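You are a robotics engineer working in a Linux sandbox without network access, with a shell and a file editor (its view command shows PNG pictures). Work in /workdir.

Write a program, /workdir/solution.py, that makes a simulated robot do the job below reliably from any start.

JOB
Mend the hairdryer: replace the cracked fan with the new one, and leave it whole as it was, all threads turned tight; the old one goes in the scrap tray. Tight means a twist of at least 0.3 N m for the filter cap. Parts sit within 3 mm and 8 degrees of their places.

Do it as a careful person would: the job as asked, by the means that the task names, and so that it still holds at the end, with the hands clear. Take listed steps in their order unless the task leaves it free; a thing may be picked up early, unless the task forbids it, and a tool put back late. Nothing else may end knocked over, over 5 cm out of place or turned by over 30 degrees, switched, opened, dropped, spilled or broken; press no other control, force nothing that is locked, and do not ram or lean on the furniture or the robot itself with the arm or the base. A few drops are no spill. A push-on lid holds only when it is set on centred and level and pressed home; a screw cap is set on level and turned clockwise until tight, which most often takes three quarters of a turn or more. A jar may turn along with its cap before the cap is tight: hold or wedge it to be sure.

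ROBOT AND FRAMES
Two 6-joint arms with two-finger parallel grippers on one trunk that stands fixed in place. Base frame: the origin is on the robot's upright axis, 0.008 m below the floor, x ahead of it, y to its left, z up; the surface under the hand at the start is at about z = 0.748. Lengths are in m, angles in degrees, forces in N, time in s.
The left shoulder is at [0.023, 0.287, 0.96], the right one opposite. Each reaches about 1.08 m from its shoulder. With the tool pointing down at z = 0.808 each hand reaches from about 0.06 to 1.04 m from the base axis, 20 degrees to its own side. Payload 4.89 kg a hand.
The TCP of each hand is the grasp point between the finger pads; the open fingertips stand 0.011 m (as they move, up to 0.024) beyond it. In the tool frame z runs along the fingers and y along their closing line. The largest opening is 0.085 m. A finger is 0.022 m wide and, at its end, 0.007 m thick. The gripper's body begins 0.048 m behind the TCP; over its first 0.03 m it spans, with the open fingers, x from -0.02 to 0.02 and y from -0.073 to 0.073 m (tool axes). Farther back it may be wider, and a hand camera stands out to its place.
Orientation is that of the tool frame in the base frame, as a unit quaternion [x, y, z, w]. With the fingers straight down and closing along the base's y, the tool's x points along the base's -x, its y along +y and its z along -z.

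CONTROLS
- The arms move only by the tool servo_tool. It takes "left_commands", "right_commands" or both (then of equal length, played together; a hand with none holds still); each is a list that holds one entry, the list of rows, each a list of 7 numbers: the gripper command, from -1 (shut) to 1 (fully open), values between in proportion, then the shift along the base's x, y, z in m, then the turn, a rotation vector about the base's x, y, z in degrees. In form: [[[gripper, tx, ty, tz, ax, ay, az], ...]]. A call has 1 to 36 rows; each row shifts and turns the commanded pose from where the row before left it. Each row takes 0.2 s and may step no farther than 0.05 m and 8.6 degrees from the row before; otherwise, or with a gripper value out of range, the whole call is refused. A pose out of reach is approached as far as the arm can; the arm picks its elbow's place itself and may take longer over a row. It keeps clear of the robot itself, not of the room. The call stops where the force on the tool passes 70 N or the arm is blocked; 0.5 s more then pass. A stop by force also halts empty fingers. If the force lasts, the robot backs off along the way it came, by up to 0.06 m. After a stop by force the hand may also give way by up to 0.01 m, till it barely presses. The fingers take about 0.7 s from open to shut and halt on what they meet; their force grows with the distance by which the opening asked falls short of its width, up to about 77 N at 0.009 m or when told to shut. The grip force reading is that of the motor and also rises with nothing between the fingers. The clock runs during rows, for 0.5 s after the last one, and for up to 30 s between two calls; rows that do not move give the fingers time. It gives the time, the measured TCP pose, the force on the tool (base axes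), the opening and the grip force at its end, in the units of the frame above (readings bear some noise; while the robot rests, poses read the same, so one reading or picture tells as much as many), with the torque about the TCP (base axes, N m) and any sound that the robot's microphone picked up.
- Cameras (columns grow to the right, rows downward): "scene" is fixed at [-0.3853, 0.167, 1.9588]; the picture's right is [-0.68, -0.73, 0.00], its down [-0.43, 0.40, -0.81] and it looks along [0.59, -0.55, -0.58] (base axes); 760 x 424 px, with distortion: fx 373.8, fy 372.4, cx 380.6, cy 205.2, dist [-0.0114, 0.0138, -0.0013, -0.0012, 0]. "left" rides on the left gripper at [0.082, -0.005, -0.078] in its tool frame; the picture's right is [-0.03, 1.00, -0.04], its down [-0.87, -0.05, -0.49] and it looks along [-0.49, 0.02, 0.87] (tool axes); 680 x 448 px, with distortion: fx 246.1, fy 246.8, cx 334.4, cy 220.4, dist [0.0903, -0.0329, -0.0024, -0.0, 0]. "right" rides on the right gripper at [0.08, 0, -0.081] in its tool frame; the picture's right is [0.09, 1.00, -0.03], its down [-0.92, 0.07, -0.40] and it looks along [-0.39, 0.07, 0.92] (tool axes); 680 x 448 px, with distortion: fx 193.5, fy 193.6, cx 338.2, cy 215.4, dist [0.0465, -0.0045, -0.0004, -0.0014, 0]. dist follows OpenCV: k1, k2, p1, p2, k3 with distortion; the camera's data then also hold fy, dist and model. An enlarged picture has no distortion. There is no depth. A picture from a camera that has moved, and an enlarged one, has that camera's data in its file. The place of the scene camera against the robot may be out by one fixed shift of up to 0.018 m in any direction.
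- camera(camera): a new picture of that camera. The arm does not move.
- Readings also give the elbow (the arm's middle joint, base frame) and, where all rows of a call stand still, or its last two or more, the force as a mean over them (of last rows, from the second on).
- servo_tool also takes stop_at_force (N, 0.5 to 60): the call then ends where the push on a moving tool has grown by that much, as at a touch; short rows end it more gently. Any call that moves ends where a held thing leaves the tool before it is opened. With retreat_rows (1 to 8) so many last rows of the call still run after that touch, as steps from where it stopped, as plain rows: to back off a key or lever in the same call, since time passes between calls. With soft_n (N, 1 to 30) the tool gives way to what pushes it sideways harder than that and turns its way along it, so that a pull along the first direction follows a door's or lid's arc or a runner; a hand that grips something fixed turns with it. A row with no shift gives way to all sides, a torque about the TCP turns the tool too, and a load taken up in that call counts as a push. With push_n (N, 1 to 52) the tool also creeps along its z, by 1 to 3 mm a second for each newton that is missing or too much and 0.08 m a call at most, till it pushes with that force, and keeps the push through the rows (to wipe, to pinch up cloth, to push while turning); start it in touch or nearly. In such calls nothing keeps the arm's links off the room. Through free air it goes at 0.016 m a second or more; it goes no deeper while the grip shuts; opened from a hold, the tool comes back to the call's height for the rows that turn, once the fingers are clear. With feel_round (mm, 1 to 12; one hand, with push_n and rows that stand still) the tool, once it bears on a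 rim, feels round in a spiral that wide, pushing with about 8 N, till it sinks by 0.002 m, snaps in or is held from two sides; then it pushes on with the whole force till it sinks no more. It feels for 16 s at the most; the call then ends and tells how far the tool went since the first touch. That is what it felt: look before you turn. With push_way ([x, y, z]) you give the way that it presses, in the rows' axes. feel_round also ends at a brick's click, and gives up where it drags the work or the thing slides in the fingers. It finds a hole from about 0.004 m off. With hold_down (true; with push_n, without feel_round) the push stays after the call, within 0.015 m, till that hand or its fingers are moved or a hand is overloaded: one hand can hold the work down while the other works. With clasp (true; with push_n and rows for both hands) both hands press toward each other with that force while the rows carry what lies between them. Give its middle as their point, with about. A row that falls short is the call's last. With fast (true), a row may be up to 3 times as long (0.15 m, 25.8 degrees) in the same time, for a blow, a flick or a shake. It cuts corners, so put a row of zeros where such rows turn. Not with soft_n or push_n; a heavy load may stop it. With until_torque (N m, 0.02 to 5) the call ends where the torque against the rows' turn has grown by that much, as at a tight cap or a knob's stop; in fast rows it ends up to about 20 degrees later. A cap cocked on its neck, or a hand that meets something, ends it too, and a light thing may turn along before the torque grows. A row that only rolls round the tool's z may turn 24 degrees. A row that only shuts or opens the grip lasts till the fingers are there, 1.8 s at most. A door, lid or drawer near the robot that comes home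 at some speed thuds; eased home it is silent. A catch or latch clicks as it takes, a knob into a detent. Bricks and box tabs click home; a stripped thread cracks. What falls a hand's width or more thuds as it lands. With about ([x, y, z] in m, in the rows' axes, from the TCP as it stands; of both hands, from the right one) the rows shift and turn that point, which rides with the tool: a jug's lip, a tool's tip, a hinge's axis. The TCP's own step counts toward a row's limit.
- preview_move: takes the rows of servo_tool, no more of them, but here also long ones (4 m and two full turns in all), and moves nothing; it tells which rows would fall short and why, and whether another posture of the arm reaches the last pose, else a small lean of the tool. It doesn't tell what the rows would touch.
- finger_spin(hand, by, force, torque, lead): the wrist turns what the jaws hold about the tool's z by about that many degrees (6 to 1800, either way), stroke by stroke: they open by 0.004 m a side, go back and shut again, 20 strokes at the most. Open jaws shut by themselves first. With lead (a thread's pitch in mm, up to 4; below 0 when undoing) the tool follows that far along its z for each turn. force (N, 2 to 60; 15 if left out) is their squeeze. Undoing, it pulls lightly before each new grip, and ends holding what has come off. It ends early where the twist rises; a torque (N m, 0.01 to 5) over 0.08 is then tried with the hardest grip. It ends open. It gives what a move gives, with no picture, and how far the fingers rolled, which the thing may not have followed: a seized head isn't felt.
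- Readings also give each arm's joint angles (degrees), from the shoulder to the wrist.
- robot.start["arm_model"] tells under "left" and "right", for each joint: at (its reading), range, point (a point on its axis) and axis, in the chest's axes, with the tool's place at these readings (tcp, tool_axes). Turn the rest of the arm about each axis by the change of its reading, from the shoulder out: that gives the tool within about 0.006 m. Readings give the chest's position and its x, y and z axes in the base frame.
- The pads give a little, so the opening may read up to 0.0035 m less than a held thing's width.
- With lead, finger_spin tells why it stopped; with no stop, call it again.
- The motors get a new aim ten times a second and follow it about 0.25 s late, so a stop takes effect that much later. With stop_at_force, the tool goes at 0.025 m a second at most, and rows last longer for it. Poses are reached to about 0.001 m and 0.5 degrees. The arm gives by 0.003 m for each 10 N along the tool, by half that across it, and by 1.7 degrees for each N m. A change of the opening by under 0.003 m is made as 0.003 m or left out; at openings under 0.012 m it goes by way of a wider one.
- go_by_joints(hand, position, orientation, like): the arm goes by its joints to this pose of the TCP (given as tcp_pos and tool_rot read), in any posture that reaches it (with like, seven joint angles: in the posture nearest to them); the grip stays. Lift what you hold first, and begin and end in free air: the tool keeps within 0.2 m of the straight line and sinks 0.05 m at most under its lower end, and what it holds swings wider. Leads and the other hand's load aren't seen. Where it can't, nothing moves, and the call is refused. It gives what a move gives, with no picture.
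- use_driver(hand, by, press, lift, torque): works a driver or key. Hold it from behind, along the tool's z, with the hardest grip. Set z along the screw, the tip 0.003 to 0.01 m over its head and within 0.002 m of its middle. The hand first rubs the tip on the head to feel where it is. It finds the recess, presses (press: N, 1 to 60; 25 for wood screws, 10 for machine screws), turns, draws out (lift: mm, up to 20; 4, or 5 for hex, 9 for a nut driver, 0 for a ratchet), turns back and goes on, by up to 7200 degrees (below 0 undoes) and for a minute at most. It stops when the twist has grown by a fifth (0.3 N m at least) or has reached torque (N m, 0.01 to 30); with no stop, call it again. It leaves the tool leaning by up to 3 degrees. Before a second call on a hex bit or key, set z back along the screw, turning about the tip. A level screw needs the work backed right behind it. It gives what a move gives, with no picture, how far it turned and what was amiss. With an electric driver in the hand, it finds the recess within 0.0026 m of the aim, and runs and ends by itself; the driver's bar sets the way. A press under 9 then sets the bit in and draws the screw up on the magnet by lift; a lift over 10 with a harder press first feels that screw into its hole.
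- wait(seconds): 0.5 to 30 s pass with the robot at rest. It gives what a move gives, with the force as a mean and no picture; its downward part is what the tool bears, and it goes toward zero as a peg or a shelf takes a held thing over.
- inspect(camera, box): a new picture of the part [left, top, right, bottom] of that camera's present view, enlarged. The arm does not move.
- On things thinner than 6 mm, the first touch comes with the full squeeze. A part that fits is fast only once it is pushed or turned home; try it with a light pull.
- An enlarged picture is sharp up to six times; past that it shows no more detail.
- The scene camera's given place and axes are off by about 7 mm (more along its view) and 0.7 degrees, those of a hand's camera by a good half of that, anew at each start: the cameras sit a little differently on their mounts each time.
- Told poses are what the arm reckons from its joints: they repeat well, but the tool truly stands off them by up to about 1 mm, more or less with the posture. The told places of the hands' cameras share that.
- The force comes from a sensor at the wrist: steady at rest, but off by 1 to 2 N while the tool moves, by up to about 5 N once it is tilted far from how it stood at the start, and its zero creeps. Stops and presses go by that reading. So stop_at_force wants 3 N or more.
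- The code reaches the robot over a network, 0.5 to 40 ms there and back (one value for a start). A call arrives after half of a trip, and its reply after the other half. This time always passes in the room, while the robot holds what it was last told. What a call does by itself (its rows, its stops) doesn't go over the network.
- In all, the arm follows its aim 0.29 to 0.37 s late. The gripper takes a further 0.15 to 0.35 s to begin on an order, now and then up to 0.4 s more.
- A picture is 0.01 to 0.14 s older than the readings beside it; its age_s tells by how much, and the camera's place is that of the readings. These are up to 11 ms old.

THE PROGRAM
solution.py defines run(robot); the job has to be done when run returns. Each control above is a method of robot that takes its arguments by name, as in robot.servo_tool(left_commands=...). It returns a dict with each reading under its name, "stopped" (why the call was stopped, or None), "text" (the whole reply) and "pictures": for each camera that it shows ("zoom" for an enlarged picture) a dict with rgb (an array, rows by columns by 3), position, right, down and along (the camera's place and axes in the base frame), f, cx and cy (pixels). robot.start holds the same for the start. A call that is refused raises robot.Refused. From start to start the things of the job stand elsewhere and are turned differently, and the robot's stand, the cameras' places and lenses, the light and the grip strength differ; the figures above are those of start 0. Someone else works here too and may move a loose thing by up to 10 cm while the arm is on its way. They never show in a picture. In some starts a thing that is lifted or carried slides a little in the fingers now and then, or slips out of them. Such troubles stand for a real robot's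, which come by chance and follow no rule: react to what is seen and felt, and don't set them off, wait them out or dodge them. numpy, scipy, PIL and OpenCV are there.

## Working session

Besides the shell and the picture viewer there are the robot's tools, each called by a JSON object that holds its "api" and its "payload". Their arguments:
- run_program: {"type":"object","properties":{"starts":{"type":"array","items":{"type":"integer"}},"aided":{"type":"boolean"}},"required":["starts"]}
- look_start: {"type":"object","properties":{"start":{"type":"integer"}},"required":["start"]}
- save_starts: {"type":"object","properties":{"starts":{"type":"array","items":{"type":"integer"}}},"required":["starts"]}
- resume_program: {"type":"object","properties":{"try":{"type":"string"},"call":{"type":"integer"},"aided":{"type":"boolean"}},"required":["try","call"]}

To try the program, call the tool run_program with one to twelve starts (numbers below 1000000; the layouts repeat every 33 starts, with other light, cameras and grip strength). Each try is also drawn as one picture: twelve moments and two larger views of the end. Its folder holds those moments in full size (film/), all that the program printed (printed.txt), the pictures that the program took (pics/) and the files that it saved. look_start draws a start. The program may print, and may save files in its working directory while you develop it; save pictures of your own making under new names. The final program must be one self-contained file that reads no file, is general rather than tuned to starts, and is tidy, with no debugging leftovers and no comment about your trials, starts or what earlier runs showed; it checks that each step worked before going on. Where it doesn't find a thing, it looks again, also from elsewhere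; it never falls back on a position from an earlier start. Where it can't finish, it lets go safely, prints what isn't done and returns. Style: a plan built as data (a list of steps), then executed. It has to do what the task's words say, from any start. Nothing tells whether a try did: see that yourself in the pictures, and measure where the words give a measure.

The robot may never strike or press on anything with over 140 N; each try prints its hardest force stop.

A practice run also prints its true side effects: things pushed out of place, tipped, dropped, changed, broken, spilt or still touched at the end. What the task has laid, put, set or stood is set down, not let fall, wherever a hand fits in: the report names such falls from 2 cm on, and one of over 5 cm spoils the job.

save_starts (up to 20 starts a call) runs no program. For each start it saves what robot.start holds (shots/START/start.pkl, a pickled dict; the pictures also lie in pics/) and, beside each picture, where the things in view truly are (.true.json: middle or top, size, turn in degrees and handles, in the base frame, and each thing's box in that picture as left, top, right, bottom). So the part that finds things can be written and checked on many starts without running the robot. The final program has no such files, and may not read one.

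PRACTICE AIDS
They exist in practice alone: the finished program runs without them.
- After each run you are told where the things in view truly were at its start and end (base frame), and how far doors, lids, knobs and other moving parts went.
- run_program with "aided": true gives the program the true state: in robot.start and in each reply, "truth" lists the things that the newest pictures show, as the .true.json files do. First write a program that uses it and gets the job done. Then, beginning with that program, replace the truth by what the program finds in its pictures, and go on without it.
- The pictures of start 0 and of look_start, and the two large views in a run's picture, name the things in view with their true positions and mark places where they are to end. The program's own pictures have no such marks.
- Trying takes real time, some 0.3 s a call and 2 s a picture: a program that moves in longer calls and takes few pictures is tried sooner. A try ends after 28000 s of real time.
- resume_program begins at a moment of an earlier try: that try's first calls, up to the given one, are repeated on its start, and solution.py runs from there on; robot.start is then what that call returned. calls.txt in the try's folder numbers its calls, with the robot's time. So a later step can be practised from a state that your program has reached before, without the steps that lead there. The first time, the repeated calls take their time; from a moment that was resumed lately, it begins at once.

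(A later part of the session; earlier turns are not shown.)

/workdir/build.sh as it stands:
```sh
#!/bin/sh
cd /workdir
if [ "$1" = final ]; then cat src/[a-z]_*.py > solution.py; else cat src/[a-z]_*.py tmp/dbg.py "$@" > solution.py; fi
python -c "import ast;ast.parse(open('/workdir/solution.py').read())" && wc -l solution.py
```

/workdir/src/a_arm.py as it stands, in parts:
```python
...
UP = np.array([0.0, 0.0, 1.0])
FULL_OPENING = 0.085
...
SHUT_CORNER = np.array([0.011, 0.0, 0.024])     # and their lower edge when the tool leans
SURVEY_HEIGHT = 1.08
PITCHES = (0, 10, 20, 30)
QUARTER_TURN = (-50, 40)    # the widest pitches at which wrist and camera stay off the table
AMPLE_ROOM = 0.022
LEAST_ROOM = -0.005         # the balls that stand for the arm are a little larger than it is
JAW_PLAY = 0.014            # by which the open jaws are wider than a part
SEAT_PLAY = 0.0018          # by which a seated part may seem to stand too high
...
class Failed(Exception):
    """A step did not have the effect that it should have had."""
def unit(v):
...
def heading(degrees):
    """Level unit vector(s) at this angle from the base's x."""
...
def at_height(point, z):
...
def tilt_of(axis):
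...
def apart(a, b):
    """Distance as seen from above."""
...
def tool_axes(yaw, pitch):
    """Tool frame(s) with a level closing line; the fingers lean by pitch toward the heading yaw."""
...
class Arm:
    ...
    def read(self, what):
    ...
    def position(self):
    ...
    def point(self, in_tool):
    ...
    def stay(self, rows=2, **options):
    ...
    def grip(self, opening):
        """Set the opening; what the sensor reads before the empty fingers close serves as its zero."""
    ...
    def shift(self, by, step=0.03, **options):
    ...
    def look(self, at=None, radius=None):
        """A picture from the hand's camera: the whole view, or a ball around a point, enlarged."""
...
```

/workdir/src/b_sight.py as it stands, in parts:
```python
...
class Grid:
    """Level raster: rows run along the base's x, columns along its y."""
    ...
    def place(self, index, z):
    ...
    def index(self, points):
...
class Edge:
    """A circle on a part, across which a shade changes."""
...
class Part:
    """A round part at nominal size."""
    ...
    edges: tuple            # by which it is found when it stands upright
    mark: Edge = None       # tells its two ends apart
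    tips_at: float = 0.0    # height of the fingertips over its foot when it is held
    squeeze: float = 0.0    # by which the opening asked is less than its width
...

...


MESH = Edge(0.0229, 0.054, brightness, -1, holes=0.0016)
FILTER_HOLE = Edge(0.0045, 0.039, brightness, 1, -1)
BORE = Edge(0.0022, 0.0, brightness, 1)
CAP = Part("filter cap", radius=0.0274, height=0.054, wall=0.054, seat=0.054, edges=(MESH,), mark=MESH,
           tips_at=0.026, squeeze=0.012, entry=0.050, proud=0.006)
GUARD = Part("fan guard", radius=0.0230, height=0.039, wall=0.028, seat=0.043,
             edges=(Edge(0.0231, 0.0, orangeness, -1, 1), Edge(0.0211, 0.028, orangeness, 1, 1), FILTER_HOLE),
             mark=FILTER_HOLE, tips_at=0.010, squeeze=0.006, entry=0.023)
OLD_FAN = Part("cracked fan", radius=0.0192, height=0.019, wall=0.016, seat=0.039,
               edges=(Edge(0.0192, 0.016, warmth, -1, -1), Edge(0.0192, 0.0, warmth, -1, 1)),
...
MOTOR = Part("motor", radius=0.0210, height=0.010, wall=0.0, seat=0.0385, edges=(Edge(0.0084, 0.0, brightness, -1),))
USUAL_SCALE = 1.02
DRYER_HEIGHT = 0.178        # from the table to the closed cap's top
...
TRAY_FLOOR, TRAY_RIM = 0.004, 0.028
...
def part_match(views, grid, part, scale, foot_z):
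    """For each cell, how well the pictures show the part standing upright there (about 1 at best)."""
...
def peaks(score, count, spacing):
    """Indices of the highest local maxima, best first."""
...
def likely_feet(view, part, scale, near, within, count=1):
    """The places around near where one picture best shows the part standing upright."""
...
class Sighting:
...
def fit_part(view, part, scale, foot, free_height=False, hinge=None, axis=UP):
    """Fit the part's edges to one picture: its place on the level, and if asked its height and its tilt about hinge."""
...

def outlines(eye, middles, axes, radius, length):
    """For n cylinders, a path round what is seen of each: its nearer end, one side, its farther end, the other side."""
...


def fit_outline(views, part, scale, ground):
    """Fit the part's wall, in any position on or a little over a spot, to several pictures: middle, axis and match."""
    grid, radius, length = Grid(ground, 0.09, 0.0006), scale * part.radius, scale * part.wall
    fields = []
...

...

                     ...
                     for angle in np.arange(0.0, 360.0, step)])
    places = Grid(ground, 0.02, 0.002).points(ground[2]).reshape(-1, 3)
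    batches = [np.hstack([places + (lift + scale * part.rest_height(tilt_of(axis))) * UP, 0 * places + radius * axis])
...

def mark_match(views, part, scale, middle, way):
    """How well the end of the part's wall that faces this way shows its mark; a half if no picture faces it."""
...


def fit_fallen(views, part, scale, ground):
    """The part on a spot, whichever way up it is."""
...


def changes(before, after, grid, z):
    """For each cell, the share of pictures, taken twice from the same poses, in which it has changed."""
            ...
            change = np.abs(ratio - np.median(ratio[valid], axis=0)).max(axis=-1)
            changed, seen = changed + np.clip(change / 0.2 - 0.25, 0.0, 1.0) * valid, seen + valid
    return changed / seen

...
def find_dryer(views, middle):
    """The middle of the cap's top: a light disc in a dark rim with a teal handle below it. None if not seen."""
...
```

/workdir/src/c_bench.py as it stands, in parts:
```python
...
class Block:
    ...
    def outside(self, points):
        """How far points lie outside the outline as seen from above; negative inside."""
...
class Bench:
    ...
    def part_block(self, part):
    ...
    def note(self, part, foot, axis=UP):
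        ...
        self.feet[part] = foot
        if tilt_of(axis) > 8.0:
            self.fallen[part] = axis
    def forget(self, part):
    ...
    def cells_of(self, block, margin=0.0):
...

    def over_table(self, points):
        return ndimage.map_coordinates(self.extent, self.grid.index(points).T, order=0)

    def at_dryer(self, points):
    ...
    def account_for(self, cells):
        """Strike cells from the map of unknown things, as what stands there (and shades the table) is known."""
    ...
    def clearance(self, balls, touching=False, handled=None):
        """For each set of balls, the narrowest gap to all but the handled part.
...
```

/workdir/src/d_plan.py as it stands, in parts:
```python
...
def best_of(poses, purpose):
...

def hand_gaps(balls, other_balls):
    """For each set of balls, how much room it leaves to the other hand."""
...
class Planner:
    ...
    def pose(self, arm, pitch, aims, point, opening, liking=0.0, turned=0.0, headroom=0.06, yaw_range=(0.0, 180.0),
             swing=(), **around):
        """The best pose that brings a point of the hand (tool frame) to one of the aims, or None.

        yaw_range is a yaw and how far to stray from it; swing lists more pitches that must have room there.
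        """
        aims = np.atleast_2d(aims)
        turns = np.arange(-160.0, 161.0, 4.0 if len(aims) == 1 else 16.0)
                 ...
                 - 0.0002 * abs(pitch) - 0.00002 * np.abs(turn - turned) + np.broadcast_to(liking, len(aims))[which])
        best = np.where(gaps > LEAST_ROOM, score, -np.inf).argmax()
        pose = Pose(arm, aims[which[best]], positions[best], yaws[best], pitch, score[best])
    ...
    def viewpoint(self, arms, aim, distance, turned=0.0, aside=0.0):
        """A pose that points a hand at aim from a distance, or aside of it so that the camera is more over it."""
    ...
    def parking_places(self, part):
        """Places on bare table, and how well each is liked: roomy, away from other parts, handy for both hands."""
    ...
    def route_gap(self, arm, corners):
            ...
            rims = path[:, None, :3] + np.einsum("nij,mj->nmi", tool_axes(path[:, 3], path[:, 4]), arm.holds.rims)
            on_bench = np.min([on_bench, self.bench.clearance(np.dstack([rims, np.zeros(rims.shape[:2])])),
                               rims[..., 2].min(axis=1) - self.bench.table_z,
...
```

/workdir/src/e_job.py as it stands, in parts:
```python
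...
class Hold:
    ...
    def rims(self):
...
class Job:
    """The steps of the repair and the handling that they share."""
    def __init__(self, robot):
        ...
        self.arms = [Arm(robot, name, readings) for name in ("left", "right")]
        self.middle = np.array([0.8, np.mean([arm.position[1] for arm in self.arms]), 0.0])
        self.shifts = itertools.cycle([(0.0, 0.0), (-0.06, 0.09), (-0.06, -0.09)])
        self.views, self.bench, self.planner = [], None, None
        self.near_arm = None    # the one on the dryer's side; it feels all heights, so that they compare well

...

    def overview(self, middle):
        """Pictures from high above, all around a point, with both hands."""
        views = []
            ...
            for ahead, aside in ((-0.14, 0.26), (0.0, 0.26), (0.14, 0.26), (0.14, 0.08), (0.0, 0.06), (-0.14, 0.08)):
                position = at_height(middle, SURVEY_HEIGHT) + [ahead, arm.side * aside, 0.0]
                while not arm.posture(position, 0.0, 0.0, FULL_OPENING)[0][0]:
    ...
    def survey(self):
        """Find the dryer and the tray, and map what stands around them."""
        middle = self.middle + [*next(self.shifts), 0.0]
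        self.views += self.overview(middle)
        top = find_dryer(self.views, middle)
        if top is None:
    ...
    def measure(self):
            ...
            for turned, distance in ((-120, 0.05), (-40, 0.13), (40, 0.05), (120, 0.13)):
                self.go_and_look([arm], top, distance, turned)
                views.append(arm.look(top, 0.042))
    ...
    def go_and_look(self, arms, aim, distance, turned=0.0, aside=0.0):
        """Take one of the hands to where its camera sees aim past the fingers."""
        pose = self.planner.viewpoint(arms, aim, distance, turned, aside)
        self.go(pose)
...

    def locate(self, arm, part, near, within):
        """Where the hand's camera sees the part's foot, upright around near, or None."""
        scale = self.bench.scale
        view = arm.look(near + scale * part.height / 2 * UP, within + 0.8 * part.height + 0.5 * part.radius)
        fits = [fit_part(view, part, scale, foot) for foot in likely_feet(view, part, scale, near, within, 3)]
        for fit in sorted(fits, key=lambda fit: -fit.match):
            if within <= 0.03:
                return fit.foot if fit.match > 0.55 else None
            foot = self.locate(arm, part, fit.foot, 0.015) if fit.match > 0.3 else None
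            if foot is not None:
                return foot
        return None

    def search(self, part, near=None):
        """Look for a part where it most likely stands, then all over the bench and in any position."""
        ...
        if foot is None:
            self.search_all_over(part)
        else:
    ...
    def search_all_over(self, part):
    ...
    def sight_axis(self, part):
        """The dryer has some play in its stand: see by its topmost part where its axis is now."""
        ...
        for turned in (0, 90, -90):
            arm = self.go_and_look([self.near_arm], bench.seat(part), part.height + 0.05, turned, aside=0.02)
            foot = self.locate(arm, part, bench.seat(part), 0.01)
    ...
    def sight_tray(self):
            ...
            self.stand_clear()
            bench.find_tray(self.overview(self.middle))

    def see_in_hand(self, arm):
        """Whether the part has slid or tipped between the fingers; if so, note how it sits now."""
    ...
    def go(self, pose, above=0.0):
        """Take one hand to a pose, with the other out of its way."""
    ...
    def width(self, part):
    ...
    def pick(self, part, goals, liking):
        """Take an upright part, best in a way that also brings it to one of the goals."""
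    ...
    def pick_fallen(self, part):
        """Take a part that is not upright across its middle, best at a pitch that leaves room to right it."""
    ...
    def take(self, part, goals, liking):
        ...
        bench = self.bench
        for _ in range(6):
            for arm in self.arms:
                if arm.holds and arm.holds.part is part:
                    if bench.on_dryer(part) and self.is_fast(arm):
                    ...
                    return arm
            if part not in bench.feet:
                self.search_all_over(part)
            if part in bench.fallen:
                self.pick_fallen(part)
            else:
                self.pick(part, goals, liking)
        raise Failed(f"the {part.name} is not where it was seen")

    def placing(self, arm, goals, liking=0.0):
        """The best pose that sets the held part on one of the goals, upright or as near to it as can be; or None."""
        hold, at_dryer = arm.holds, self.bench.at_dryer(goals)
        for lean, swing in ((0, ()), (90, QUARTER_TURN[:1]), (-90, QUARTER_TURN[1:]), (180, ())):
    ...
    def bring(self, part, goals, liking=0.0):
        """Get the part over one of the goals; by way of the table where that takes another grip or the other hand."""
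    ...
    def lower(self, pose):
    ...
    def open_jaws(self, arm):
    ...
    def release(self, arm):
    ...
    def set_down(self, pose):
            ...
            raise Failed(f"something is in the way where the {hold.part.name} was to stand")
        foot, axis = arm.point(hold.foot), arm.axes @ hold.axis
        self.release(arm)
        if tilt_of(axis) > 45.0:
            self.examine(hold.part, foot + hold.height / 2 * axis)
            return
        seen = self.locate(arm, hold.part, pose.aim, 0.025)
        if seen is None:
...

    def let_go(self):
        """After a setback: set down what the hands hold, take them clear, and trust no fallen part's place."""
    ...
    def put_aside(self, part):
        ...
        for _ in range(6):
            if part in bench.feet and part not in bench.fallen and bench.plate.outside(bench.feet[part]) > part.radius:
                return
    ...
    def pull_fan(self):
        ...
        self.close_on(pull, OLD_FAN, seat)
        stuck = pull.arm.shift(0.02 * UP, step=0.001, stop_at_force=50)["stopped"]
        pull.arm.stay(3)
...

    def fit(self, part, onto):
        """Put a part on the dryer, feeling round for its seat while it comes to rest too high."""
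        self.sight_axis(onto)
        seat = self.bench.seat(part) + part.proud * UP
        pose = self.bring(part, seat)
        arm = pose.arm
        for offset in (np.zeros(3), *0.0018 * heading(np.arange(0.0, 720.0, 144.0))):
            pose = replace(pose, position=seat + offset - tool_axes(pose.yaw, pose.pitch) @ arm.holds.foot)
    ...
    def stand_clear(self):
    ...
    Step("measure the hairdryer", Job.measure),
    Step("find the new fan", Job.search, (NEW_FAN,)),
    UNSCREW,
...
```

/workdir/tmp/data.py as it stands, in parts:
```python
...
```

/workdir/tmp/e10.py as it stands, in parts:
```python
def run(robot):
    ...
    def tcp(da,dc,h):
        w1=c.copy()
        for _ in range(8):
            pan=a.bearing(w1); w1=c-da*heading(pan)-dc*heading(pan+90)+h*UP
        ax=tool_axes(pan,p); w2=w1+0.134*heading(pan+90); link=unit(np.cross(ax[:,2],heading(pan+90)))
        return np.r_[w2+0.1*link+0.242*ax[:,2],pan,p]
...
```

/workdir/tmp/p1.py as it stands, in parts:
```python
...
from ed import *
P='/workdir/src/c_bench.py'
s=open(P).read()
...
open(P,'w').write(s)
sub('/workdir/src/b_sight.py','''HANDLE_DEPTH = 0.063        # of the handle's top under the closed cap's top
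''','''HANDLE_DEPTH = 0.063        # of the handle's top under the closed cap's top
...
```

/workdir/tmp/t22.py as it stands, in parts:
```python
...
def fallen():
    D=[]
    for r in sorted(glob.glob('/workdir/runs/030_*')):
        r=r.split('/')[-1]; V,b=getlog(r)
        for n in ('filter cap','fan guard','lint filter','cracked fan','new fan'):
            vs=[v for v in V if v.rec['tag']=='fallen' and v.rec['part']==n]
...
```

```bash
cd /workdir && python - <<'E'
import sys; sys.path.insert(0,'tmp')
from ed import *
p='src/b_sight.py'
s=open(p).read()
a=s.index('MESH = Edge('); b=s.index('USUAL_SCALE = ')
s=s[:a]+'''GUARD_FOOT = Edge(0.0231, 0.0, orangeness, -1, 1)
FAN_INSIDE = (Edge(0.0172, 0.0152, brightness, 1, 1), Edge(0.0070, 0.0152, brightness, -1, 1))
CAP = Part("filter cap", radius=0.0274, height=0.054, wall=0.054, seat=0.054,
           edges=(Edge(0.0229, 0.054, brightness, -1, holes=0.0016),),
           tips_at=0.026, squeeze=0.012, entry=0.050, proud=0.006)
GUARD = Part("fan guard", radius=0.0230, height=0.039, wall=0.028, seat=0.043,
             edges=(GUARD_FOOT, Edge(0.0211, 0.028, orangeness, 1, 1), Edge(0.0045, 0.039, brightness, 1, -1)),
             tips_at=0.010, squeeze=0.006, entry=0.023)
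BARE_GUARD = replace(GUARD, name="bare fan guard", height=0.035,
                     edges=(Edge(0.0229, 0.028, orangeness, -1, -1), Edge(0.0167, 0.0275, brightness, -1),
                            Edge(0.0116, 0.0275, brightness, -1)))
FILTER = Part("lint filter", radius=0.0211, height=0.0105, wall=0.0105, seat=0.015, either_way=True,
              edges=(Edge(0.0044, 0.0102, brightness, 1), Edge(0.0211, 0.0105, brightness, -1, 1)),
              tips_at=0.002, squeeze=0.002)
OLD_FAN = Part("cracked fan", radius=0.0192, height=0.019, wall=0.0152, seat=0.039, either_way=True,
               edges=(Edge(0.0193, 0.0152, warmth, -1, -1), Edge(0.0193, 0.0, warmth, -1, 1), *FAN_INSIDE),
               tips_at=0.003, squeeze=0.012, entry=0.011)
NEW_FAN = Part("new fan", radius=0.0192, height=0.019, wall=0.0152, seat=0.039,
               edges=(Edge(0.0193, 0.0152, brightness, -1, -1), *FAN_INSIDE),
               underside=(Edge(0.0020, 0.0, brightness, 1),),
               tips_at=0.003, squeeze=0.006, entry=0.011, proud=0.001)
MOTOR = Part("motor", radius=0.0210, height=0.010, wall=0.0, seat=0.0385, edges=(Edge(0.0084, 0.0, brightness, -1),))
'''+s[b:]
open(p,'w').write(s)
sub(p,'''    mark: Edge = None       # tells its two ends apart
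''','''    underside: tuple = ()   # edges that give its lower end away, where both ends show the others
    either_way: bool = False
''')
redef(p,'mark_match','')
redef(p,'fit_fallen','''def fit_fallen(views, part, scale, ground, likely_axis):
    """The part on a spot, whichever way up it is."""
    middle, axis, match = fit_outline(views, part, scale, ground)
    marks, end = replace(part, edges=part.underside or part.edges), -1 if part.underside else 1

    def evidence(fit):
        facing = [view for view in views if end * unit(view.origin - middle) @ fit.axis > 0.3]
        shown = max((fit_part(view, marks, scale, fit.foot, axis=fit.axis).match for view in facing), default=0.45)
        return shown + fit.axis @ (UP if part.either_way else likely_axis)

    return max((Sighting(middle - scale * part.wall / 2 * way, way, match) for way in (axis, -axis)), key=evidence)
''')
E
cd tmp && cat > t23.py <<'E'
from t22 import *
for r,n,vs,b,t in fallen():
    if len(sys.argv)>1 and n not in sys.argv[1:]: continue
    for P in [PARTS[n]]+[BARE_GUARD]*(n=='fan guard'):
        g=at_height(vs[0].rec['at'],b['table_z']); s=b['scale']
        f=fit_fallen(vs,P,s,g,np.zeros(3)); mid=f.foot+s*P.height/2*f.axis
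        foot=at_height(t['centre'],t['foot_top_z'][0]+(.003 if n=='cracked fan' and t['tilt']>170 else 0))
        up=[max([fit_part(v,P,s,ft).match for ft in likely_feet(v,P,s,foot,0.015,3)]+[0]) for v in vs]
        print(r[9:],P.name,'tilt',t['tilt'],'fit %.0f'%tilt_of(f.axis),'match %.2f'%f.match,(mid-t['centre'])*1e3,'upright',np.array(up))
E
python t23.py; cat > t25.py <<'E'
from off import *
for r in sorted(glob.glob('/workdir/runs/027_*')+glob.glob('/workdir/runs/030_*')):
    r=r.split('/')[-1]; job,V,th=getjob(r); b=job.bench
    t0=next(v.th['new fan'] for v in V if 'new fan' in v.th)
    grid = Grid(b.top, np.array([0.25, 0.36]), 0.0016)
    score = part_match(job.views, grid, NEW_FAN, b.scale, b.table_z)
    print(r,' '.join('%.2f%s'%(score[tuple(i)],'*' if apart(grid.place(i,0),t0['centre'])<0.012 else '') for i in peaks(score,4,20)),end=' | ')
    after=[v for v in V if v.rec['tag']=='run'][:12]
    if after:
        c=ndimage.gaussian_filter(changes(job.views,after,grid,b.table_z+0.015),0.008/grid.cell)
        things={n:th[n] for n in ('filter cap','fan guard','lint filter','cracked fan','new fan') if n in th and th[n]['centre'][2]>b.table_z}
        for i in peaks(c,8,20):
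            d={n:apart(grid.place(i,0),x['centre']) for n,x in things.items()}; n=min(d,key=d.get)
            print('%.2f'%c[tuple(i)]+('(%s %.0f)'%(n[:8],d[n]*1e3) if d[n]<0.03 else ''),end=' ')
        print('of',len(things),end='')
    print()
E
python t25.py
```

```text
1 cracked fan tilt 0 fit 0 match 0.78 [ 0.94 -0.48 -0.35] upright [0.94 0.82 0.83]
17 cracked fan tilt 0 fit 1 match 0.78 [-0.59 -0.3   1.11] upright [0.93 0.77 0.94]
15 cracked fan tilt 180 fit 0 match 0.68 [ 0.29 -0.29  2.39] upright [0.81 0.94 0.58]
18 cracked fan tilt 180 fit 1 match 0.71 [-0.63 -0.35  1.56] upright [0.73 0.84 0.72]
4 cracked fan tilt 180 fit 1 match 0.71 [-0.5  -0.45  1.97] upright [0.78 0.84 0.75]
5 cracked fan tilt 180 fit 1 match 0.84 [ 0.69 -0.57  2.76] upright [0.97 0.98 0.93]
7 cracked fan tilt 180 fit 4 match 0.62 [ 0.55 -0.09  1.96] upright [0.68 0.61 0.92]
1 fan guard tilt 0 fit 1 match 0.69 [ 0.55 -0.33  0.98] upright [0.5  0.53 0.67]
1 bare fan guard tilt 0 fit 1 match 0.69 [ 0.56 -0.33 -1.2 ] upright [0.76 0.83 0.76]
4 fan guard tilt 0 fit 178 match 0.49 [-0.23  0.25 -1.8 ] upright [0.83 0.96 0.74]
4 bare fan guard tilt 0 fit 178 match 0.49 [ 0.14 -0.56 -0.65] upright [0.13 0.1  0.  ]
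7 fan guard tilt 0 fit 2 match 0.51 [0.79 0.06 8.93] upright [0.94 0.89 0.76]
7 bare fan guard tilt 0 fit 179 match 0.51 [1.06 0.2  0.04] upright [0.12 0.13 0.09]
17 fan guard tilt 15 fit 15 match 0.70 [0.26 0.1  1.41] upright [0.34 0.49 0.35]
17 bare fan guard tilt 15 fit 15 match 0.70 [ 0.32 -0.43 -0.51] upright [0.29 0.26 0.38]
15 fan guard tilt 16 fit 90 match 0.27 [-34.05 -19.88  10.87] upright [0.16 0.21 0.  ]
15 bare fan guard tilt 16 fit 90 match 0.27 [-32.84 -18.23  11.2 ] upright [0.07 0.06 0.  ]
7 filter cap tilt 0 fit 0 match 0.68 [ 0.1  -0.02  0.09] upright [0.99 1.   0.99]
2 filter cap tilt 90 fit 88 match 0.77 [-0.3   0.31 -0.75] upright [0.   0.   0.16]
20 filter cap tilt 90 fit 87 match 0.71 [-0.09 -0.89 -1.27] upright [0.   0.   0.12]
1 filter cap tilt 166 fit 166 match 0.67 [ 0.91 -0.56 -2.39] upright [0 0 0]
15 filter cap tilt 180 fit 166 match 0.50 [ 0.75  4.17 -6.14] upright [0. 0. 0.]
15 lint filter tilt 180 fit 2 match 0.59 [-0.35  0.91 -0.9 ] upright [0.96 0.99 0.98]
17 lint filter tilt 180 fit 1 match 0.59 [ 0.21 -0.77 -0.21] upright [1. 1. 1.]
20 lint filter tilt 180 fit 1 match 0.62 [ 0.18 -0.49 -1.66] upright [0.97 1.   0.99]
5 lint filter tilt 180 fit 1 match 0.54 [-0.42 -0.24 -1.08] upright [1.   0.91 0.99]
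1 new fan tilt 0 fit 3 match 0.85 [-0.49 -0.39 -0.15] upright [1.   1.   0.96]
15 new fan tilt 0 fit 1 match 0.81 [-0.06  0.36  0.13] upright [0.99 1.   0.99]
17 new fan tilt 0 fit 0 match 0.84 [ 0.28 -0.88  0.74] upright [0.96 0.97 1.  ]
18 new fan tilt 0 fit 4 match 0.88 [-0.25  0.51 -0.64] upright [1.   0.98 0.97]
2 new fan tilt 0 fit 1 match 0.85 [-0.49  1.02  0.2 ] upright [0.99 0.99 0.98]
5 new fan tilt 90 fit 90 match 0.75 [0.69 0.62 0.85] upright [0.23 0.19 0.21]
6 new fan tilt 90 fit 90 match 0.72 [-0.22 -1.18  0.06] upright [0.19 0.18 0.17]
20 new fan tilt 180 fit 179 match 0.85 [ 0.24 -0.05 -1.23] upright [0.77 0.74 0.79]
4 new fan tilt 180 fit 179 match 0.88 [-0.24  0.03 -1.26] upright [0.98 0.98 0.85]
7 new fan tilt 180 fit 179 match 0.81 [ 0.41 -0.41 -1.12] upright [0.69 0.69 0.74]
027_start10 0.66* 0.24 0.23 0.22 | 
027_start12 0.58* 0.22 0.21 0.21 | 
027_start13 0.60* 0.28 0.24 0.23 | 
027_start14 0.55* 0.28 0.23 0.22 | 
027_start16 0.36 0.32 0.29* 0.23 | 
027_start19 0.67* 0.30 0.25 0.25 | 
027_start21 0.49* 0.30 0.29 0.26 | 
027_start22 0.55* 0.23 0.22 0.21 | 
027_start23 0.70* 0.25 0.23 0.20 | 
027_start24 0.33 0.28* 0.26 0.25 | 
027_start25 0.54* 0.34 0.23 0.23 | 
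027_start28 0.55* 0.24 0.23 0.22 | 
030_start0 0.59* 0.27 0.25 0.22 | 
030_start1 0.71* 0.25 0.23 0.22 | 0.91(fan guar 13) 0.90(cracked  8) 0.90(filter c 13) 0.90(filter c 19) 0.87 0.65 0.65(new fan 2) 0.36 of 4
030_start15 0.30* 0.28 0.26 0.22 | 0.88(cracked  5) 0.82(fan guar 4) 0.80(lint fil 4) 0.65 0.63(new fan 2) 0.24 0.24 0.21 of 5
030_start17 0.41* 0.27 0.26 0.25 | 0.92(fan guar 7) 0.92(cracked  3) 0.64 0.60 0.55(new fan 6) 0.55(new fan 28) 0.25 0.24 of 4
030_start18 0.61* 0.32 0.26 0.23 | 0.87(cracked  6) 0.70(new fan 1) 0.62 0.25 0.22 0.21 0.21 0.20 of 2
030_start2 0.68* 0.25 0.23 0.22 | 0.91(filter c 26) 0.32 0.26 0.26 0.26 0.24 0.24 0.24 of 3
030_start20 0.42* 0.32 0.28 0.24 | 0.92(filter c 10) 0.66(new fan 4) 0.63(lint fil 27) 0.29 0.26 0.24 0.24 0.24 of 4
030_start4 0.64* 0.25 0.24 0.22 | 0.85 0.80(cracked  2) 0.62(new fan 7) 0.33 0.21 0.20 0.19 0.19 of 4
030_start5 0.65* 0.30 0.27 0.23 | 0.92(cracked  5) 0.84(new fan 21) 0.74(lint fil 5) 0.67 0.30 0.25 0.21 0.20 of 3
030_start6 0.68* 0.33 0.25 0.24 | 0.69(new fan 3) 0.35 0.32 0.31 0.29 0.26 0.22 0.22 of 1
030_start7 0.64* 0.29 0.27 0.23 | 0.91 0.91(filter c 14) 0.91(lint fil 11) 0.74(cracked  9) 0.70 0.67(new fan 21) 0.19 0.18 of 5
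030_start8 0.56* 0.23 0.19 0.19 | 
```

```bash
cd /workdir && python - <<'E'
import sys; sys.path.insert(0,'tmp')
from ed import *
p='src/b_sight.py'
sub(p,'''    underside: tuple = ()   # edges that give its lower end away, where both ends show the others
''','''    belied_by: tuple = ()   # edges that show only when it is upside down or incomplete
''')
sub(p,'GUARD_FOOT = Edge(0.0231, 0.0, orangeness, -1, 1)\n','GRILLE = (Edge(0.0167, 0.0275, brightness, -1), Edge(0.0116, 0.0275, brightness, -1))\n')
sub(p,'''             edges=(GUARD_FOOT, Edge(0.0211, 0.028, orangeness, 1, 1), Edge(0.0045, 0.039, brightness, 1, -1)),
''','''             edges=(Edge(0.0231, 0.0, orangeness, -1, 1), Edge(0.0211, 0.028, orangeness, 1, 1),
                    Edge(0.0045, 0.039, brightness, 1, -1)), belied_by=GRILLE,
''')
sub(p,'''                     edges=(Edge(0.0229, 0.028, orangeness, -1, -1), Edge(0.0167, 0.0275, brightness, -1),
                            Edge(0.0116, 0.0275, brightness, -1)))''','''                     edges=(Edge(0.0229, 0.028, orangeness, -1, -1), *GRILLE), belied_by=())''')
sub(p,'underside=(Edge(0.0020, 0.0, brightness, 1),)','belied_by=(Edge(0.0020, 0.0155, brightness, 1),)')
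sub(p,'def outlines(','''def recognise(view, part, scale, foot, axis=UP):
    """Like fit_part, but with no match where the picture shows what the part should not."""
    fit = fit_part(view, part, scale, foot, axis=axis)
    belied = fit_part(view, replace(part, edges=part.belied_by), scale, fit.foot, axis=axis).match > 0.55
    return replace(fit, match=0.0) if belied else fit


def outlines(''')
redef(p,'fit_fallen','''def fit_fallen(views, part, scale, ground, likely_axis):
    """The part on a spot, whichever way up it is."""
    middle, axis, match = fit_outline(views, part, scale, ground)

    def evidence(fit):
        facing = [view for view in views if unit(view.origin - middle) @ fit.axis > 0.3]
        top_shown = max((recognise(view, part, scale, fit.foot, fit.axis).match for view in facing), default=0.35)
        return top_shown + fit.axis @ (UP if part.either_way else likely_axis)

    return max((Sighting(middle - scale * part.wall / 2 * way, way, match) for way in (axis, -axis)), key=evidence)
''')
sub(p,'Grid(ground, 0.09, 0.0006)','Grid(ground, 0.1, 0.0006)')
sub(p,'Grid(ground, 0.02, 0.002)','Grid(ground, 0.03, 0.002)')
sub(p,'np.clip(change / 0.2 - 0.25, 0.0, 1.0)','np.clip(change / 0.4 - 0.125, 0.0, 1.0)')

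p='src/c_bench.py'
sub(p,'''    def over_table(self''','''    def likely_spots(self, part, before, after):
        """Where pictures show the like of the part, or something new, away from the known parts; best first."""
        grid = Grid(self.top, np.array([0.32, 0.5]), 0.0016)
        points = grid.points(self.table_z)
        open_ground = self.over_table(points) & ~self.taken(points, 0.012)
        change = changes(before, after, grid, self.table_z + part.height / 2) * open_ground
        likeness = part_match(after, grid, part, self.scale, self.table_z) * (self.tray.outside(points) > 0)
        score = (ndimage.gaussian_filter(change, 0.5 * part.radius / grid.cell) + 0.5 * likeness) * open_ground
        return [grid.place(index, self.table_z) for index in peaks(score, 5, 31)]

    def taken(self, points, margin=0.0):
        """Which points the dryer's body or a part that is known to be off the dryer stands over."""
        blocks = [self.dryer[0]] + [self.part_block(part) for part in self.feet]
        return np.min([block.outside(points) for block in blocks], axis=0) < margin

    def footing(self, foot):
        """A foot that was seen at about this height, put on the table, the tray's floor or the stand's plate."""
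        levels = np.array([self.table_z, self.table_z + TRAY_FLOOR, self.plate.top[2]])
        return at_height(foot, levels[np.abs(levels - foot[2]).argmin()])

    def over_table(self''')
sub(p,'ndimage.map_coordinates(self.extent, self.grid.index(points).T, order=0)','ndimage.map_coordinates(self.extent, np.moveaxis(self.grid.index(points), -1, 0), order=0)')
sub(p,"Which points the dryer's body or a part that is known to be off the dryer stands over.","Which points the dryer's body or a part with a known place stands over.")

p='src/d_plan.py'
sub(p,'''             swing=(), **around):''','''             swing=(), watched=False, **around):''')
sub(p,'''        yaw_range is a yaw and how far to stray from it; swing lists more pitches that must have room there.
''','''        yaw_range is a yaw and how far to stray from it; swing lists more pitches that must have room there.
        With watched, a free line from the camera to the aim counts as well.
''')
sub(p,'''        best = np.where(gaps > LEAST_ROOM''','''        if watched:
            eyes = positions + tool_axes(yaws, pitch) @ CAMERA
            lines = np.linspace(aims[which] + 0.03 * unit(eyes - aims[which]), eyes, 20, axis=1)
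            score += np.minimum(self.bench.clearance(as_balls(lines), self.bench.at_dryer(aims)), 0.02)
        best = np.where(gaps > LEAST_ROOM''')
redef(p,'.viewpoint','''    def viewpoint(self, arms, aim, distance, aside=0.0, **wishes):
        """A pose that points a hand at aim from a distance, or aside of it so that the camera is more over it."""
        return best_of((self.pose(arm, pitch, aim, np.array([aside, 0.0, distance + more]), FULL_OPENING,
                                  -0.1 * more, headroom=0.02, watched=True, **wishes)
                        for arm in arms for pitch in range(0, 51, 10) for more in (0.0, 0.05, 0.1)), "look")
''')
sub(p,'self.bench.clearance(np.dstack([rims, np.zeros(rims.shape[:2])]))','self.bench.clearance(as_balls(rims))')
sub(p,'def hand_gaps(','''def as_balls(points):
    return np.dstack([points, np.zeros(points.shape[:2])])


def hand_gaps(''')
sub('src/a_arm.py','SURVEY_HEIGHT = ','CAMERA = np.array([0.081, 0.0, -0.080])\nSURVEY_HEIGHT = ')

p='src/e_job.py'
sub(p,'''        self.middle = np.array([0.8, np.mean([arm.position[1] for arm in self.arms]), 0.0])
        self.shifts = itertools.cycle([(0.0, 0.0), (-0.06, 0.09), (-0.06, -0.09)])
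        self.views, self.bench, self.planner = [], None, None
''','''        ahead = np.array([0.8, np.mean([arm.position[1] for arm in self.arms]), 0.0])
        self.middles = itertools.cycle(ahead + [[0.0, 0.0, 0.0], [-0.06, 0.09, 0.0], [-0.06, -0.09, 0.0]])
        self.views, self.middle, self.bench, self.planner = [], None, None, None
''')
sub(p,'''    def overview(self, middle):
        """Pictures from high above, all around a point, with both hands."""''','''    def overview(self):
        """Pictures from high above, all around the middle of the bench, with both hands."""''')
sub(p,'position = at_height(middle, SURVEY_HEIGHT)','position = at_height(self.middle, SURVEY_HEIGHT)')
sub(p,'''        middle = self.middle + [*next(self.shifts), 0.0]
        self.views += self.overview(middle)
        top = find_dryer(self.views, middle)''','''        self.middle = next(self.middles)
        self.views += self.overview()
        top = find_dryer(self.views, self.middle)''')
sub(p,'self.overview(self.middle)','self.overview()')
sub(p,'self.go_and_look([arm], top, distance, turned)','self.go_and_look([arm], top, distance, turned=turned)')
sub(p,'part.height + 0.05, turned, aside=0.02)','part.height + 0.05, aside=0.02, turned=turned)')
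redef(p,'.go_and_look','''    def go_and_look(self, arms, aim, distance, **wishes):
        """Take one of the hands to where its camera sees aim past the fingers."""
        pose = self.planner.viewpoint(arms, aim, distance, **wishes)
        self.go(pose)
        pose.arm.grip(FULL_OPENING)
        return pose.arm
''')
redef(p,'.locate','''    def locate(self, arm, part, near, within):
        """Where the hand's camera sees the part's foot, upright around near, or None."""
        scale = self.bench.scale
        view = arm.look(near + scale * part.height / 2 * UP, within + 0.8 * part.height + 0.5 * part.radius)
        fits = [recognise(view, part, scale, foot) for foot in likely_feet(view, part, scale, near, within, 3)]
        for fit in sorted(fits, key=lambda fit: -fit.match):
            if within <= 0.03:
                return fit.foot if fit.match > 0.55 else None
            if fit.match > 0.3 and not self.bench.taken(fit.foot):
                foot = self.locate(arm, part, fit.foot, 0.015)
                if foot is not None:
                    return foot
        return None
''')
redef(p,'.search','''    def examine(self, part, ground, likely_axis=0 * UP):
        """Look at a spot from three sides; whether the part is there, in whatever position."""
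        bench, views = self.bench, []
        for yaw in (0.0, 120.0, -120.0):
            with suppress(Failed):
                arm = self.go_and_look(self.arms, ground + 0.015 * UP, 0.12, aside=-0.01, yaw_range=(yaw, 45.0))
                views.append(arm.look(ground + 0.015 * UP, 0.07))
        shape = BARE_GUARD if part is GUARD else part
        fit = views and fit_fallen(views, shape, bench.scale, ground, likely_axis)
        if not fit or fit.match < 0.42:
            return False
        foot = fit.foot if bench.at_dryer(fit.foot) else bench.footing(fit.foot)
        if part is GUARD and any(recognise(view, GUARD, bench.scale, at_height(foot, ground[2])).match > 0.6
                                 for view in views):
            bench.note(GUARD, at_height(foot, ground[2]))
        else:
            bench.note(shape, foot if tilt_of(fit.axis) < UPRIGHT else fit.foot, fit.axis)
        return True

    def find(self, part):
        """Find a part that has not been handled yet."""
        spots = self.bench.likely_spots(part, self.views, self.views)
        self.search(part, *spots[:1])
        self.bench.account_for(self.bench.cells_of(self.bench.part_block(part), 0.02))

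    def search(self, part, near=None):
        """Look for a part upright around near, then in any position wherever the bench has changed."""
        bench = self.bench
        bench.forget(part)
        foot = None if near is None else self.locate(self.go_and_look(self.arms, near, 0.25), part, near, 0.12)
        if foot is not None:
            bench.note(part, foot)
            return
        self.stand_clear()
        views = self.overview()
        spots = bench.likely_spots(part, self.views[-len(views):], views) + [bench.seat(part)]
        if not any(self.examine(part, spot) for spot in spots):
            raise Failed(f"the {part.name} is not to be found")
''')
redef(p,'.search_all_over','')
sub(p,'''            if part not in bench.feet:
                self.search_all_over(part)
            if part in bench.fallen:
                self.pick_fallen(part)
            else:
                self.pick(part, goals, liking)
''','''            if part in bench.fallen:
                self.pick_fallen(part)
            elif part in bench.feet:
                self.pick(part, goals, liking)
            elif part is GUARD and BARE_GUARD in bench.feet:
                self.reunite()
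            else:
                self.search(part)
''')
sub(p,'''        for _ in range(6):
            for arm in self.arms:
                if arm.holds and''','''        for _ in range(8):
            for arm in self.arms:
                if arm.holds and''')
sub(p,'''        if tilt_of(axis) > 45.0:
            self.examine(hold.part, foot + hold.height / 2 * axis)
            return
''','''        if tilt_of(axis) > 45.0:
            self.examine(hold.part, pose.aim, axis)
            return
''')
sub(p,'foot, axis = arm.point(hold.foot), arm.axes @ hold.axis','axis = arm.axes @ hold.axis')
sub(p,'''    def let_go(self):''','''    def reunite(self):
        """Put the lint filter back on the guard's peg, after a fall has parted them."""
        bench = self.bench
        self.put_aside(FILTER)
        self.put_aside(BARE_GUARD)
        foot = bench.feet[BARE_GUARD]
        self.seat_part(FILTER, foot + bench.scale * BARE_GUARD.wall * UP)
        bench.forget(BARE_GUARD)
        bench.note(GUARD, foot)

    def seat_part(self, part, seat):
        """Put a part into its seat, feeling round for that while it comes to rest too high."""
        pose = self.bring(part, seat)
        arm = pose.arm
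        for offset in (np.zeros(3), *0.0018 * heading(np.arange(0.0, 720.0, 144.0))):
            pose = replace(pose, position=seat + offset - tool_axes(pose.yaw, pose.pitch) @ arm.holds.foot)
            too_high = self.lower(pose) > SEAT_PLAY
            if too_high and not self.see_in_hand(arm):
                arm.stay(5, push_n=10, feel_round=2, push_way=[0, 0, -1])
                too_high = arm.position[2] - pose.position[2] > SEAT_PLAY
                arm.shift(0.001 * UP)
            if not too_high:
                self.release(arm)
                return
            arm.shift(0.004 * UP, step=0.002)
        raise Failed(f"the {part.name} does not go into its seat")

    def let_go(self):''')
redef(p,'.fit','''    def fit(self, part, onto):
        """Put a part on the dryer."""
        self.sight_axis(onto)
        seat = self.bench.seat(part) + part.proud * UP
        self.seat_part(part, seat)
        self.bench.note(part, seat)
''')
sub(p,'''            if part in bench.feet and part not in bench.fallen and bench.plate.outside(bench.feet[part]) > part.radius:''','''            if part in bench.feet and part not in bench.fallen and abs(bench.feet[part][2] - bench.table_z) < 0.001:''')
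sub(p,'Job.search, (NEW_FAN,)','Job.find, (NEW_FAN,)')
sub(p,'pull.arm.shift(0.02 * UP, step=0.001, stop_at_force=50)','pull.arm.shift(0.035 * UP, step=0.001, stop_at_force=60)')
sub('src/c_bench.py','tilt_of(axis) > 8.0','tilt_of(axis) >= UPRIGHT')
sub('src/a_arm.py','AMPLE_ROOM = ','UPRIGHT = 8.0               # degrees by which a part may seem to lean and yet count as upright\nAMPLE_ROOM = ')
E
cat >> tmp/dbg.py <<'E'
def _ex(j, r, part, ground, *a):
    p = BARE_GUARD if BARE_GUARD in j.bench.feet and part is GUARD else part; x = _TH.get(_tname(part), {})
    print('    #%d examine' % _N[0], part.name, (ground - j.bench.top) * 1e3, r and (p.name, 'tilt %.0f' % tilt_of(j.bench.fallen.get(p, UP)), 'vs truth', (j.bench.middle(p) - x.get('centre', 0)) * 1e3), x.get('tilt'))
_wrap(Job, 'examine', _ex)
_ff = fit_fallen
def fit_fallen(*a):
    r = _ff(*a); print('      outline match %.2f in %d views' % (r.match, len(a[0]))); return r
E
cat > tmp/e22.py <<'E'


@experiment
def run(robot):
    job = restore(robot, '030_start2'); a, h = job.arms
    a.asked_opening = job.width(OLD_FAN) - OLD_FAN.squeeze
    for i in range(12):
        r = a.shift(0.003 * UP, step=0.001, stop_at_force=60)
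        print(a.position * 1e3, a.force, h.position * 1e3, h.force, r['stopped'], [(n, _TH[n]['centre'], _TH[n]['tilt']) for n in ('cracked fan', 'cordless hairdryer')])
E
./build.sh tmp/res.py tmp/e22.py
```

```text
1822 solution.py
```

{"api": "resume_program", "payload": {"try": "030_start2", "call": 311, "aided": true}}

```text
start 2: the program ran to its end; ended at 485 s after 14 calls; force stops 0; side effects: dryer guard on the floor; dryer filter on the floor; cordless dryer is still touched; dryer fan old is still touched; picture: runs/031_start2/film.png
truly, at the start (base frame, m): new fan middle [0.682, -0.048, 0.754], turned 137.0 degrees; filter cap middle [0.749, 0.113, 0.899], turned -88.0 degrees; scrap tray inside top [0.748, 0.307, 0.748], turned -82.0 degrees; hair color box middle [0.642, -0.165, 0.822], turned 157.0 degrees; blue hair spike middle [0.661, -0.232, 0.792], turned -56.0 degrees; display head middle [0.72, -0.388, 0.857], turned -81.0 degrees; green hair spike middle [0.699, -0.116, 0.787], turned -75.0 degrees; silver shampoo bottle middle [0.808, -0.075, 0.839], turned 70.0 degrees; yellow hair spike middle [0.804, -0.189, 0.794], turned -130.0 degrees; orange hair spike middle [0.845, -0.136, 0.78], turned -57.0 degrees; cordless hairdryer middle [0.808, 0.115, 0.826], turned -88.0 degrees; scrap tray middle [0.748, 0.307, 0.758], turned -82.0 degrees
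truly, at the end (base frame, m): new fan middle [0.685, -0.057, 0.754], turned 136.0 degrees; filter cap middle [0.609, -0.032, 0.772], turned -19.0 degrees; cracked fan middle [0.749, 0.112, 0.931], turned -87.0 degrees; scrap tray inside top [0.748, 0.307, 0.748], turned -82.0 degrees; cordless hairdryer middle [0.808, 0.115, 0.826], turned -87.0 degrees; silver shampoo bottle middle [0.808, -0.075, 0.839], turned 70.0 degrees; dryer leaflet middle [1.051, 0.097, 0.871], turned -89.0 degrees; scrap tray middle [0.748, 0.307, 0.758], turned -82.0 degrees; green hair spike middle [0.699, -0.116, 0.787], turned -75.0 degrees; hair color box middle [0.642, -0.165, 0.822], turned 157.0 degrees; yellow hair spike middle [0.804, -0.189, 0.794], turned -130.0 degrees; blue hair spike middle [0.661, -0.232, 0.792], turned -56.0 degrees
```

```bash
cd /workdir && cat $(ls -d runs/* | tail -1)/log.txt | cut -c1-250
```

```text
    bench [748.9 112.9 926.1] table 744.0 scale 1.023 heading 1.5 ([0.609, -0.032, 0.772], [0.733, 0.811]) [0.744, 0.763]
[745.  113.5 915. ] [ 0.2 -0.3 -5. ] [842.7 112.6 890.4] [-3.3  0.4 28.8] None [('cracked fan', [0.75, 0.112, 0.896], 1), ('cordless hairdryer', [0.808, 0.115, 0.826], 1)]
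[745.6 113.5 915.5] [  3.    0.6 -12.5] [842.9 112.6 890.6] [-4.2  0.9 28.9] None [('cracked fan', [0.75, 0.112, 0.897], 1), ('cordless hairdryer', [0.808, 0.115, 0.826], 1)]
[746.5 113.7 916.2] [  5.8   0.6 -17.8] [843.3 112.6 890.6] [-3.   1.2 29.3] None [('cracked fan', [0.751, 0.113, 0.897], 1), ('cordless hairdryer', [0.808, 0.115, 0.827], 1)]
[747.  113.8 916.6] [  7.7   0.  -23.3] [843.8 112.9 890.6] [-2.4  1.3 29.2] None [('cracked fan', [0.751, 0.113, 0.898], 1), ('cordless hairdryer', [0.808, 0.115, 0.827], 2)]
[747.4 113.8 916.9] [ 11.6   0.2 -28.4] [844.2 113.  890.6] [-1.5  1.7 29.5] None [('cracked fan', [0.752, 0.113, 0.898], 2), ('cordless hairdryer', [0.809, 0.115, 0.827], 2)]
[748.1 113.6 917.4] [ 12.4   0.  -31.9] [844.5 112.8 890.4] [-0.4  2.1 29.6] None [('cracked fan', [0.753, 0.113, 0.899], 2), ('cordless hairdryer', [0.809, 0.115, 0.827], 2)]
[748.7 114.  917.9] [ 16.3  -0.2 -36.8] [845.  112.9 890.5] [-0.2  2.5 28.5] None [('cracked fan', [0.753, 0.113, 0.899], 2), ('cordless hairdryer', [0.809, 0.116, 0.827], 2)]
      #10 MOVED cracked fan [0.753, 0.113, 0.899] -> [0.75, 0.112, 0.918] tilt 2
      #10 {'stop_at_force': 60} None {'heard': 'pop'} [0.7, 0.5, 0.8] [-0.03, 0.1, 0.01]
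[744.9 112.9 936.3] [0.7 0.5 0.8] [842.6 112.7 890.4] [-3.7  1.3 26.7] None [('cracked fan', [0.75, 0.112, 0.918], 2), ('cordless hairdryer', [0.808, 0.115, 0.826], 0)]
[744.9 113.2 940.6] [ 0.9 -0.1 -0.4] [842.6 112.7 890.4] [-3.5  0.8 27. ] None [('cracked fan', [0.75, 0.112, 0.922], 2), ('cordless hairdryer', [0.808, 0.115, 0.826], 0)]
[744.9 112.5 943.5] [ 0.4 -0.1  0.2] [842.6 112.7 890.4] [-3.9  0.9 27.1] None [('cracked fan', [0.75, 0.111, 0.925], 2), ('cordless hairdryer', [0.808, 0.115, 0.826], 0)]
[745.4 113.1 947. ] [ 0.5 -0.3 -0.2] [842.6 112.7 890.4] [-3.5  1.1 27.2] None [('cracked fan', [0.75, 0.112, 0.928], 2), ('cordless hairdryer', [0.808, 0.115, 0.826], 0)]
[744.5 112.9 949.9] [ 0.5  0.6 -0.7] [842.6 112.7 890.4] [-3.6  0.8 27. ] None [('cracked fan', [0.749, 0.112, 0.931], 2), ('cordless hairdryer', [0.808, 0.115, 0.826], 0)]
```

```bash
cd /workdir && sed -i 's/pull.arm.shift(0.035 \* UP, step=0.001/pull.arm.shift(0.04 * UP, step=0.001/' src/e_job.py
cat > tmp/e23.py <<'E'


_DROPPED = set(); _carry = Job.carry
_WHICH = (CAP, GUARD, OLD_FAN, NEW_FAN)
def _dropping(job, arm, goals, liking=0.0):
    part, b = arm.holds.part, job.bench
    if part in _DROPPED or part not in _WHICH: return _carry(job, arm, goals, liking)
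    _DROPPED.add(part); rng = np.random.default_rng(int(b.top[0] * 1e6) + len(_DROPPED))
    places, like = job.planner.parking_places(part)
    like = like * 0.3 + rng.uniform(-0.006, 0, len(places)) + 0.1 * np.minimum(places[:, 0] - 0.74, 0)
    pose = best_of([job.planner.pose(arm, p, places + 0.075 * UP, arm.holds.middle, arm.holds.width + JAW_PLAY, like + 0.0004 * abs(p)) for p in rng.choice([-50, -40, 40, 50, 60, 70], 2)], 'drop')
    job.go(pose); job.open_jaws(arm); arm.stay(15)
    for n in [part.name] + ['lint filter'] * (part is GUARD):
        x = _TH[n]; print('DROP', n, (np.array(x['centre']) - at_height(b.top, b.table_z)) * 1e3, 'tilt', x['tilt'])
    if min(_TH[n]['centre'][2] for n in [part.name] + ['lint filter'] * (part is GUARD)) < b.table_z: raise SystemError('floor')
    raise Failed('test drop')
Job.carry = _dropping
E
./build.sh tmp/e23.py; cat > tmp/sm.sh <<'E'
#!/bin/sh
# summary of a run's logs
for d in /workdir/runs/$1_start*; do echo "== $(basename $d) $(tail -2 $d/log.txt | tr '\n' ' ') felt: $(grep ' felt ' $d/log.txt | awk '{printf "%s ",$3}') $(grep -o 'twist of [0-9.]*' $d/log.txt)" | cut -c1-200; grep -E "${3:-MOVED|SLID|trouble|Error|leant|thud|crack'}" $d/log.txt | grep -v 'test drop' | tr -s ' ' | cut -c1-150 | head -${2:-6}; done
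E
```

```text
1804 solution.py
```

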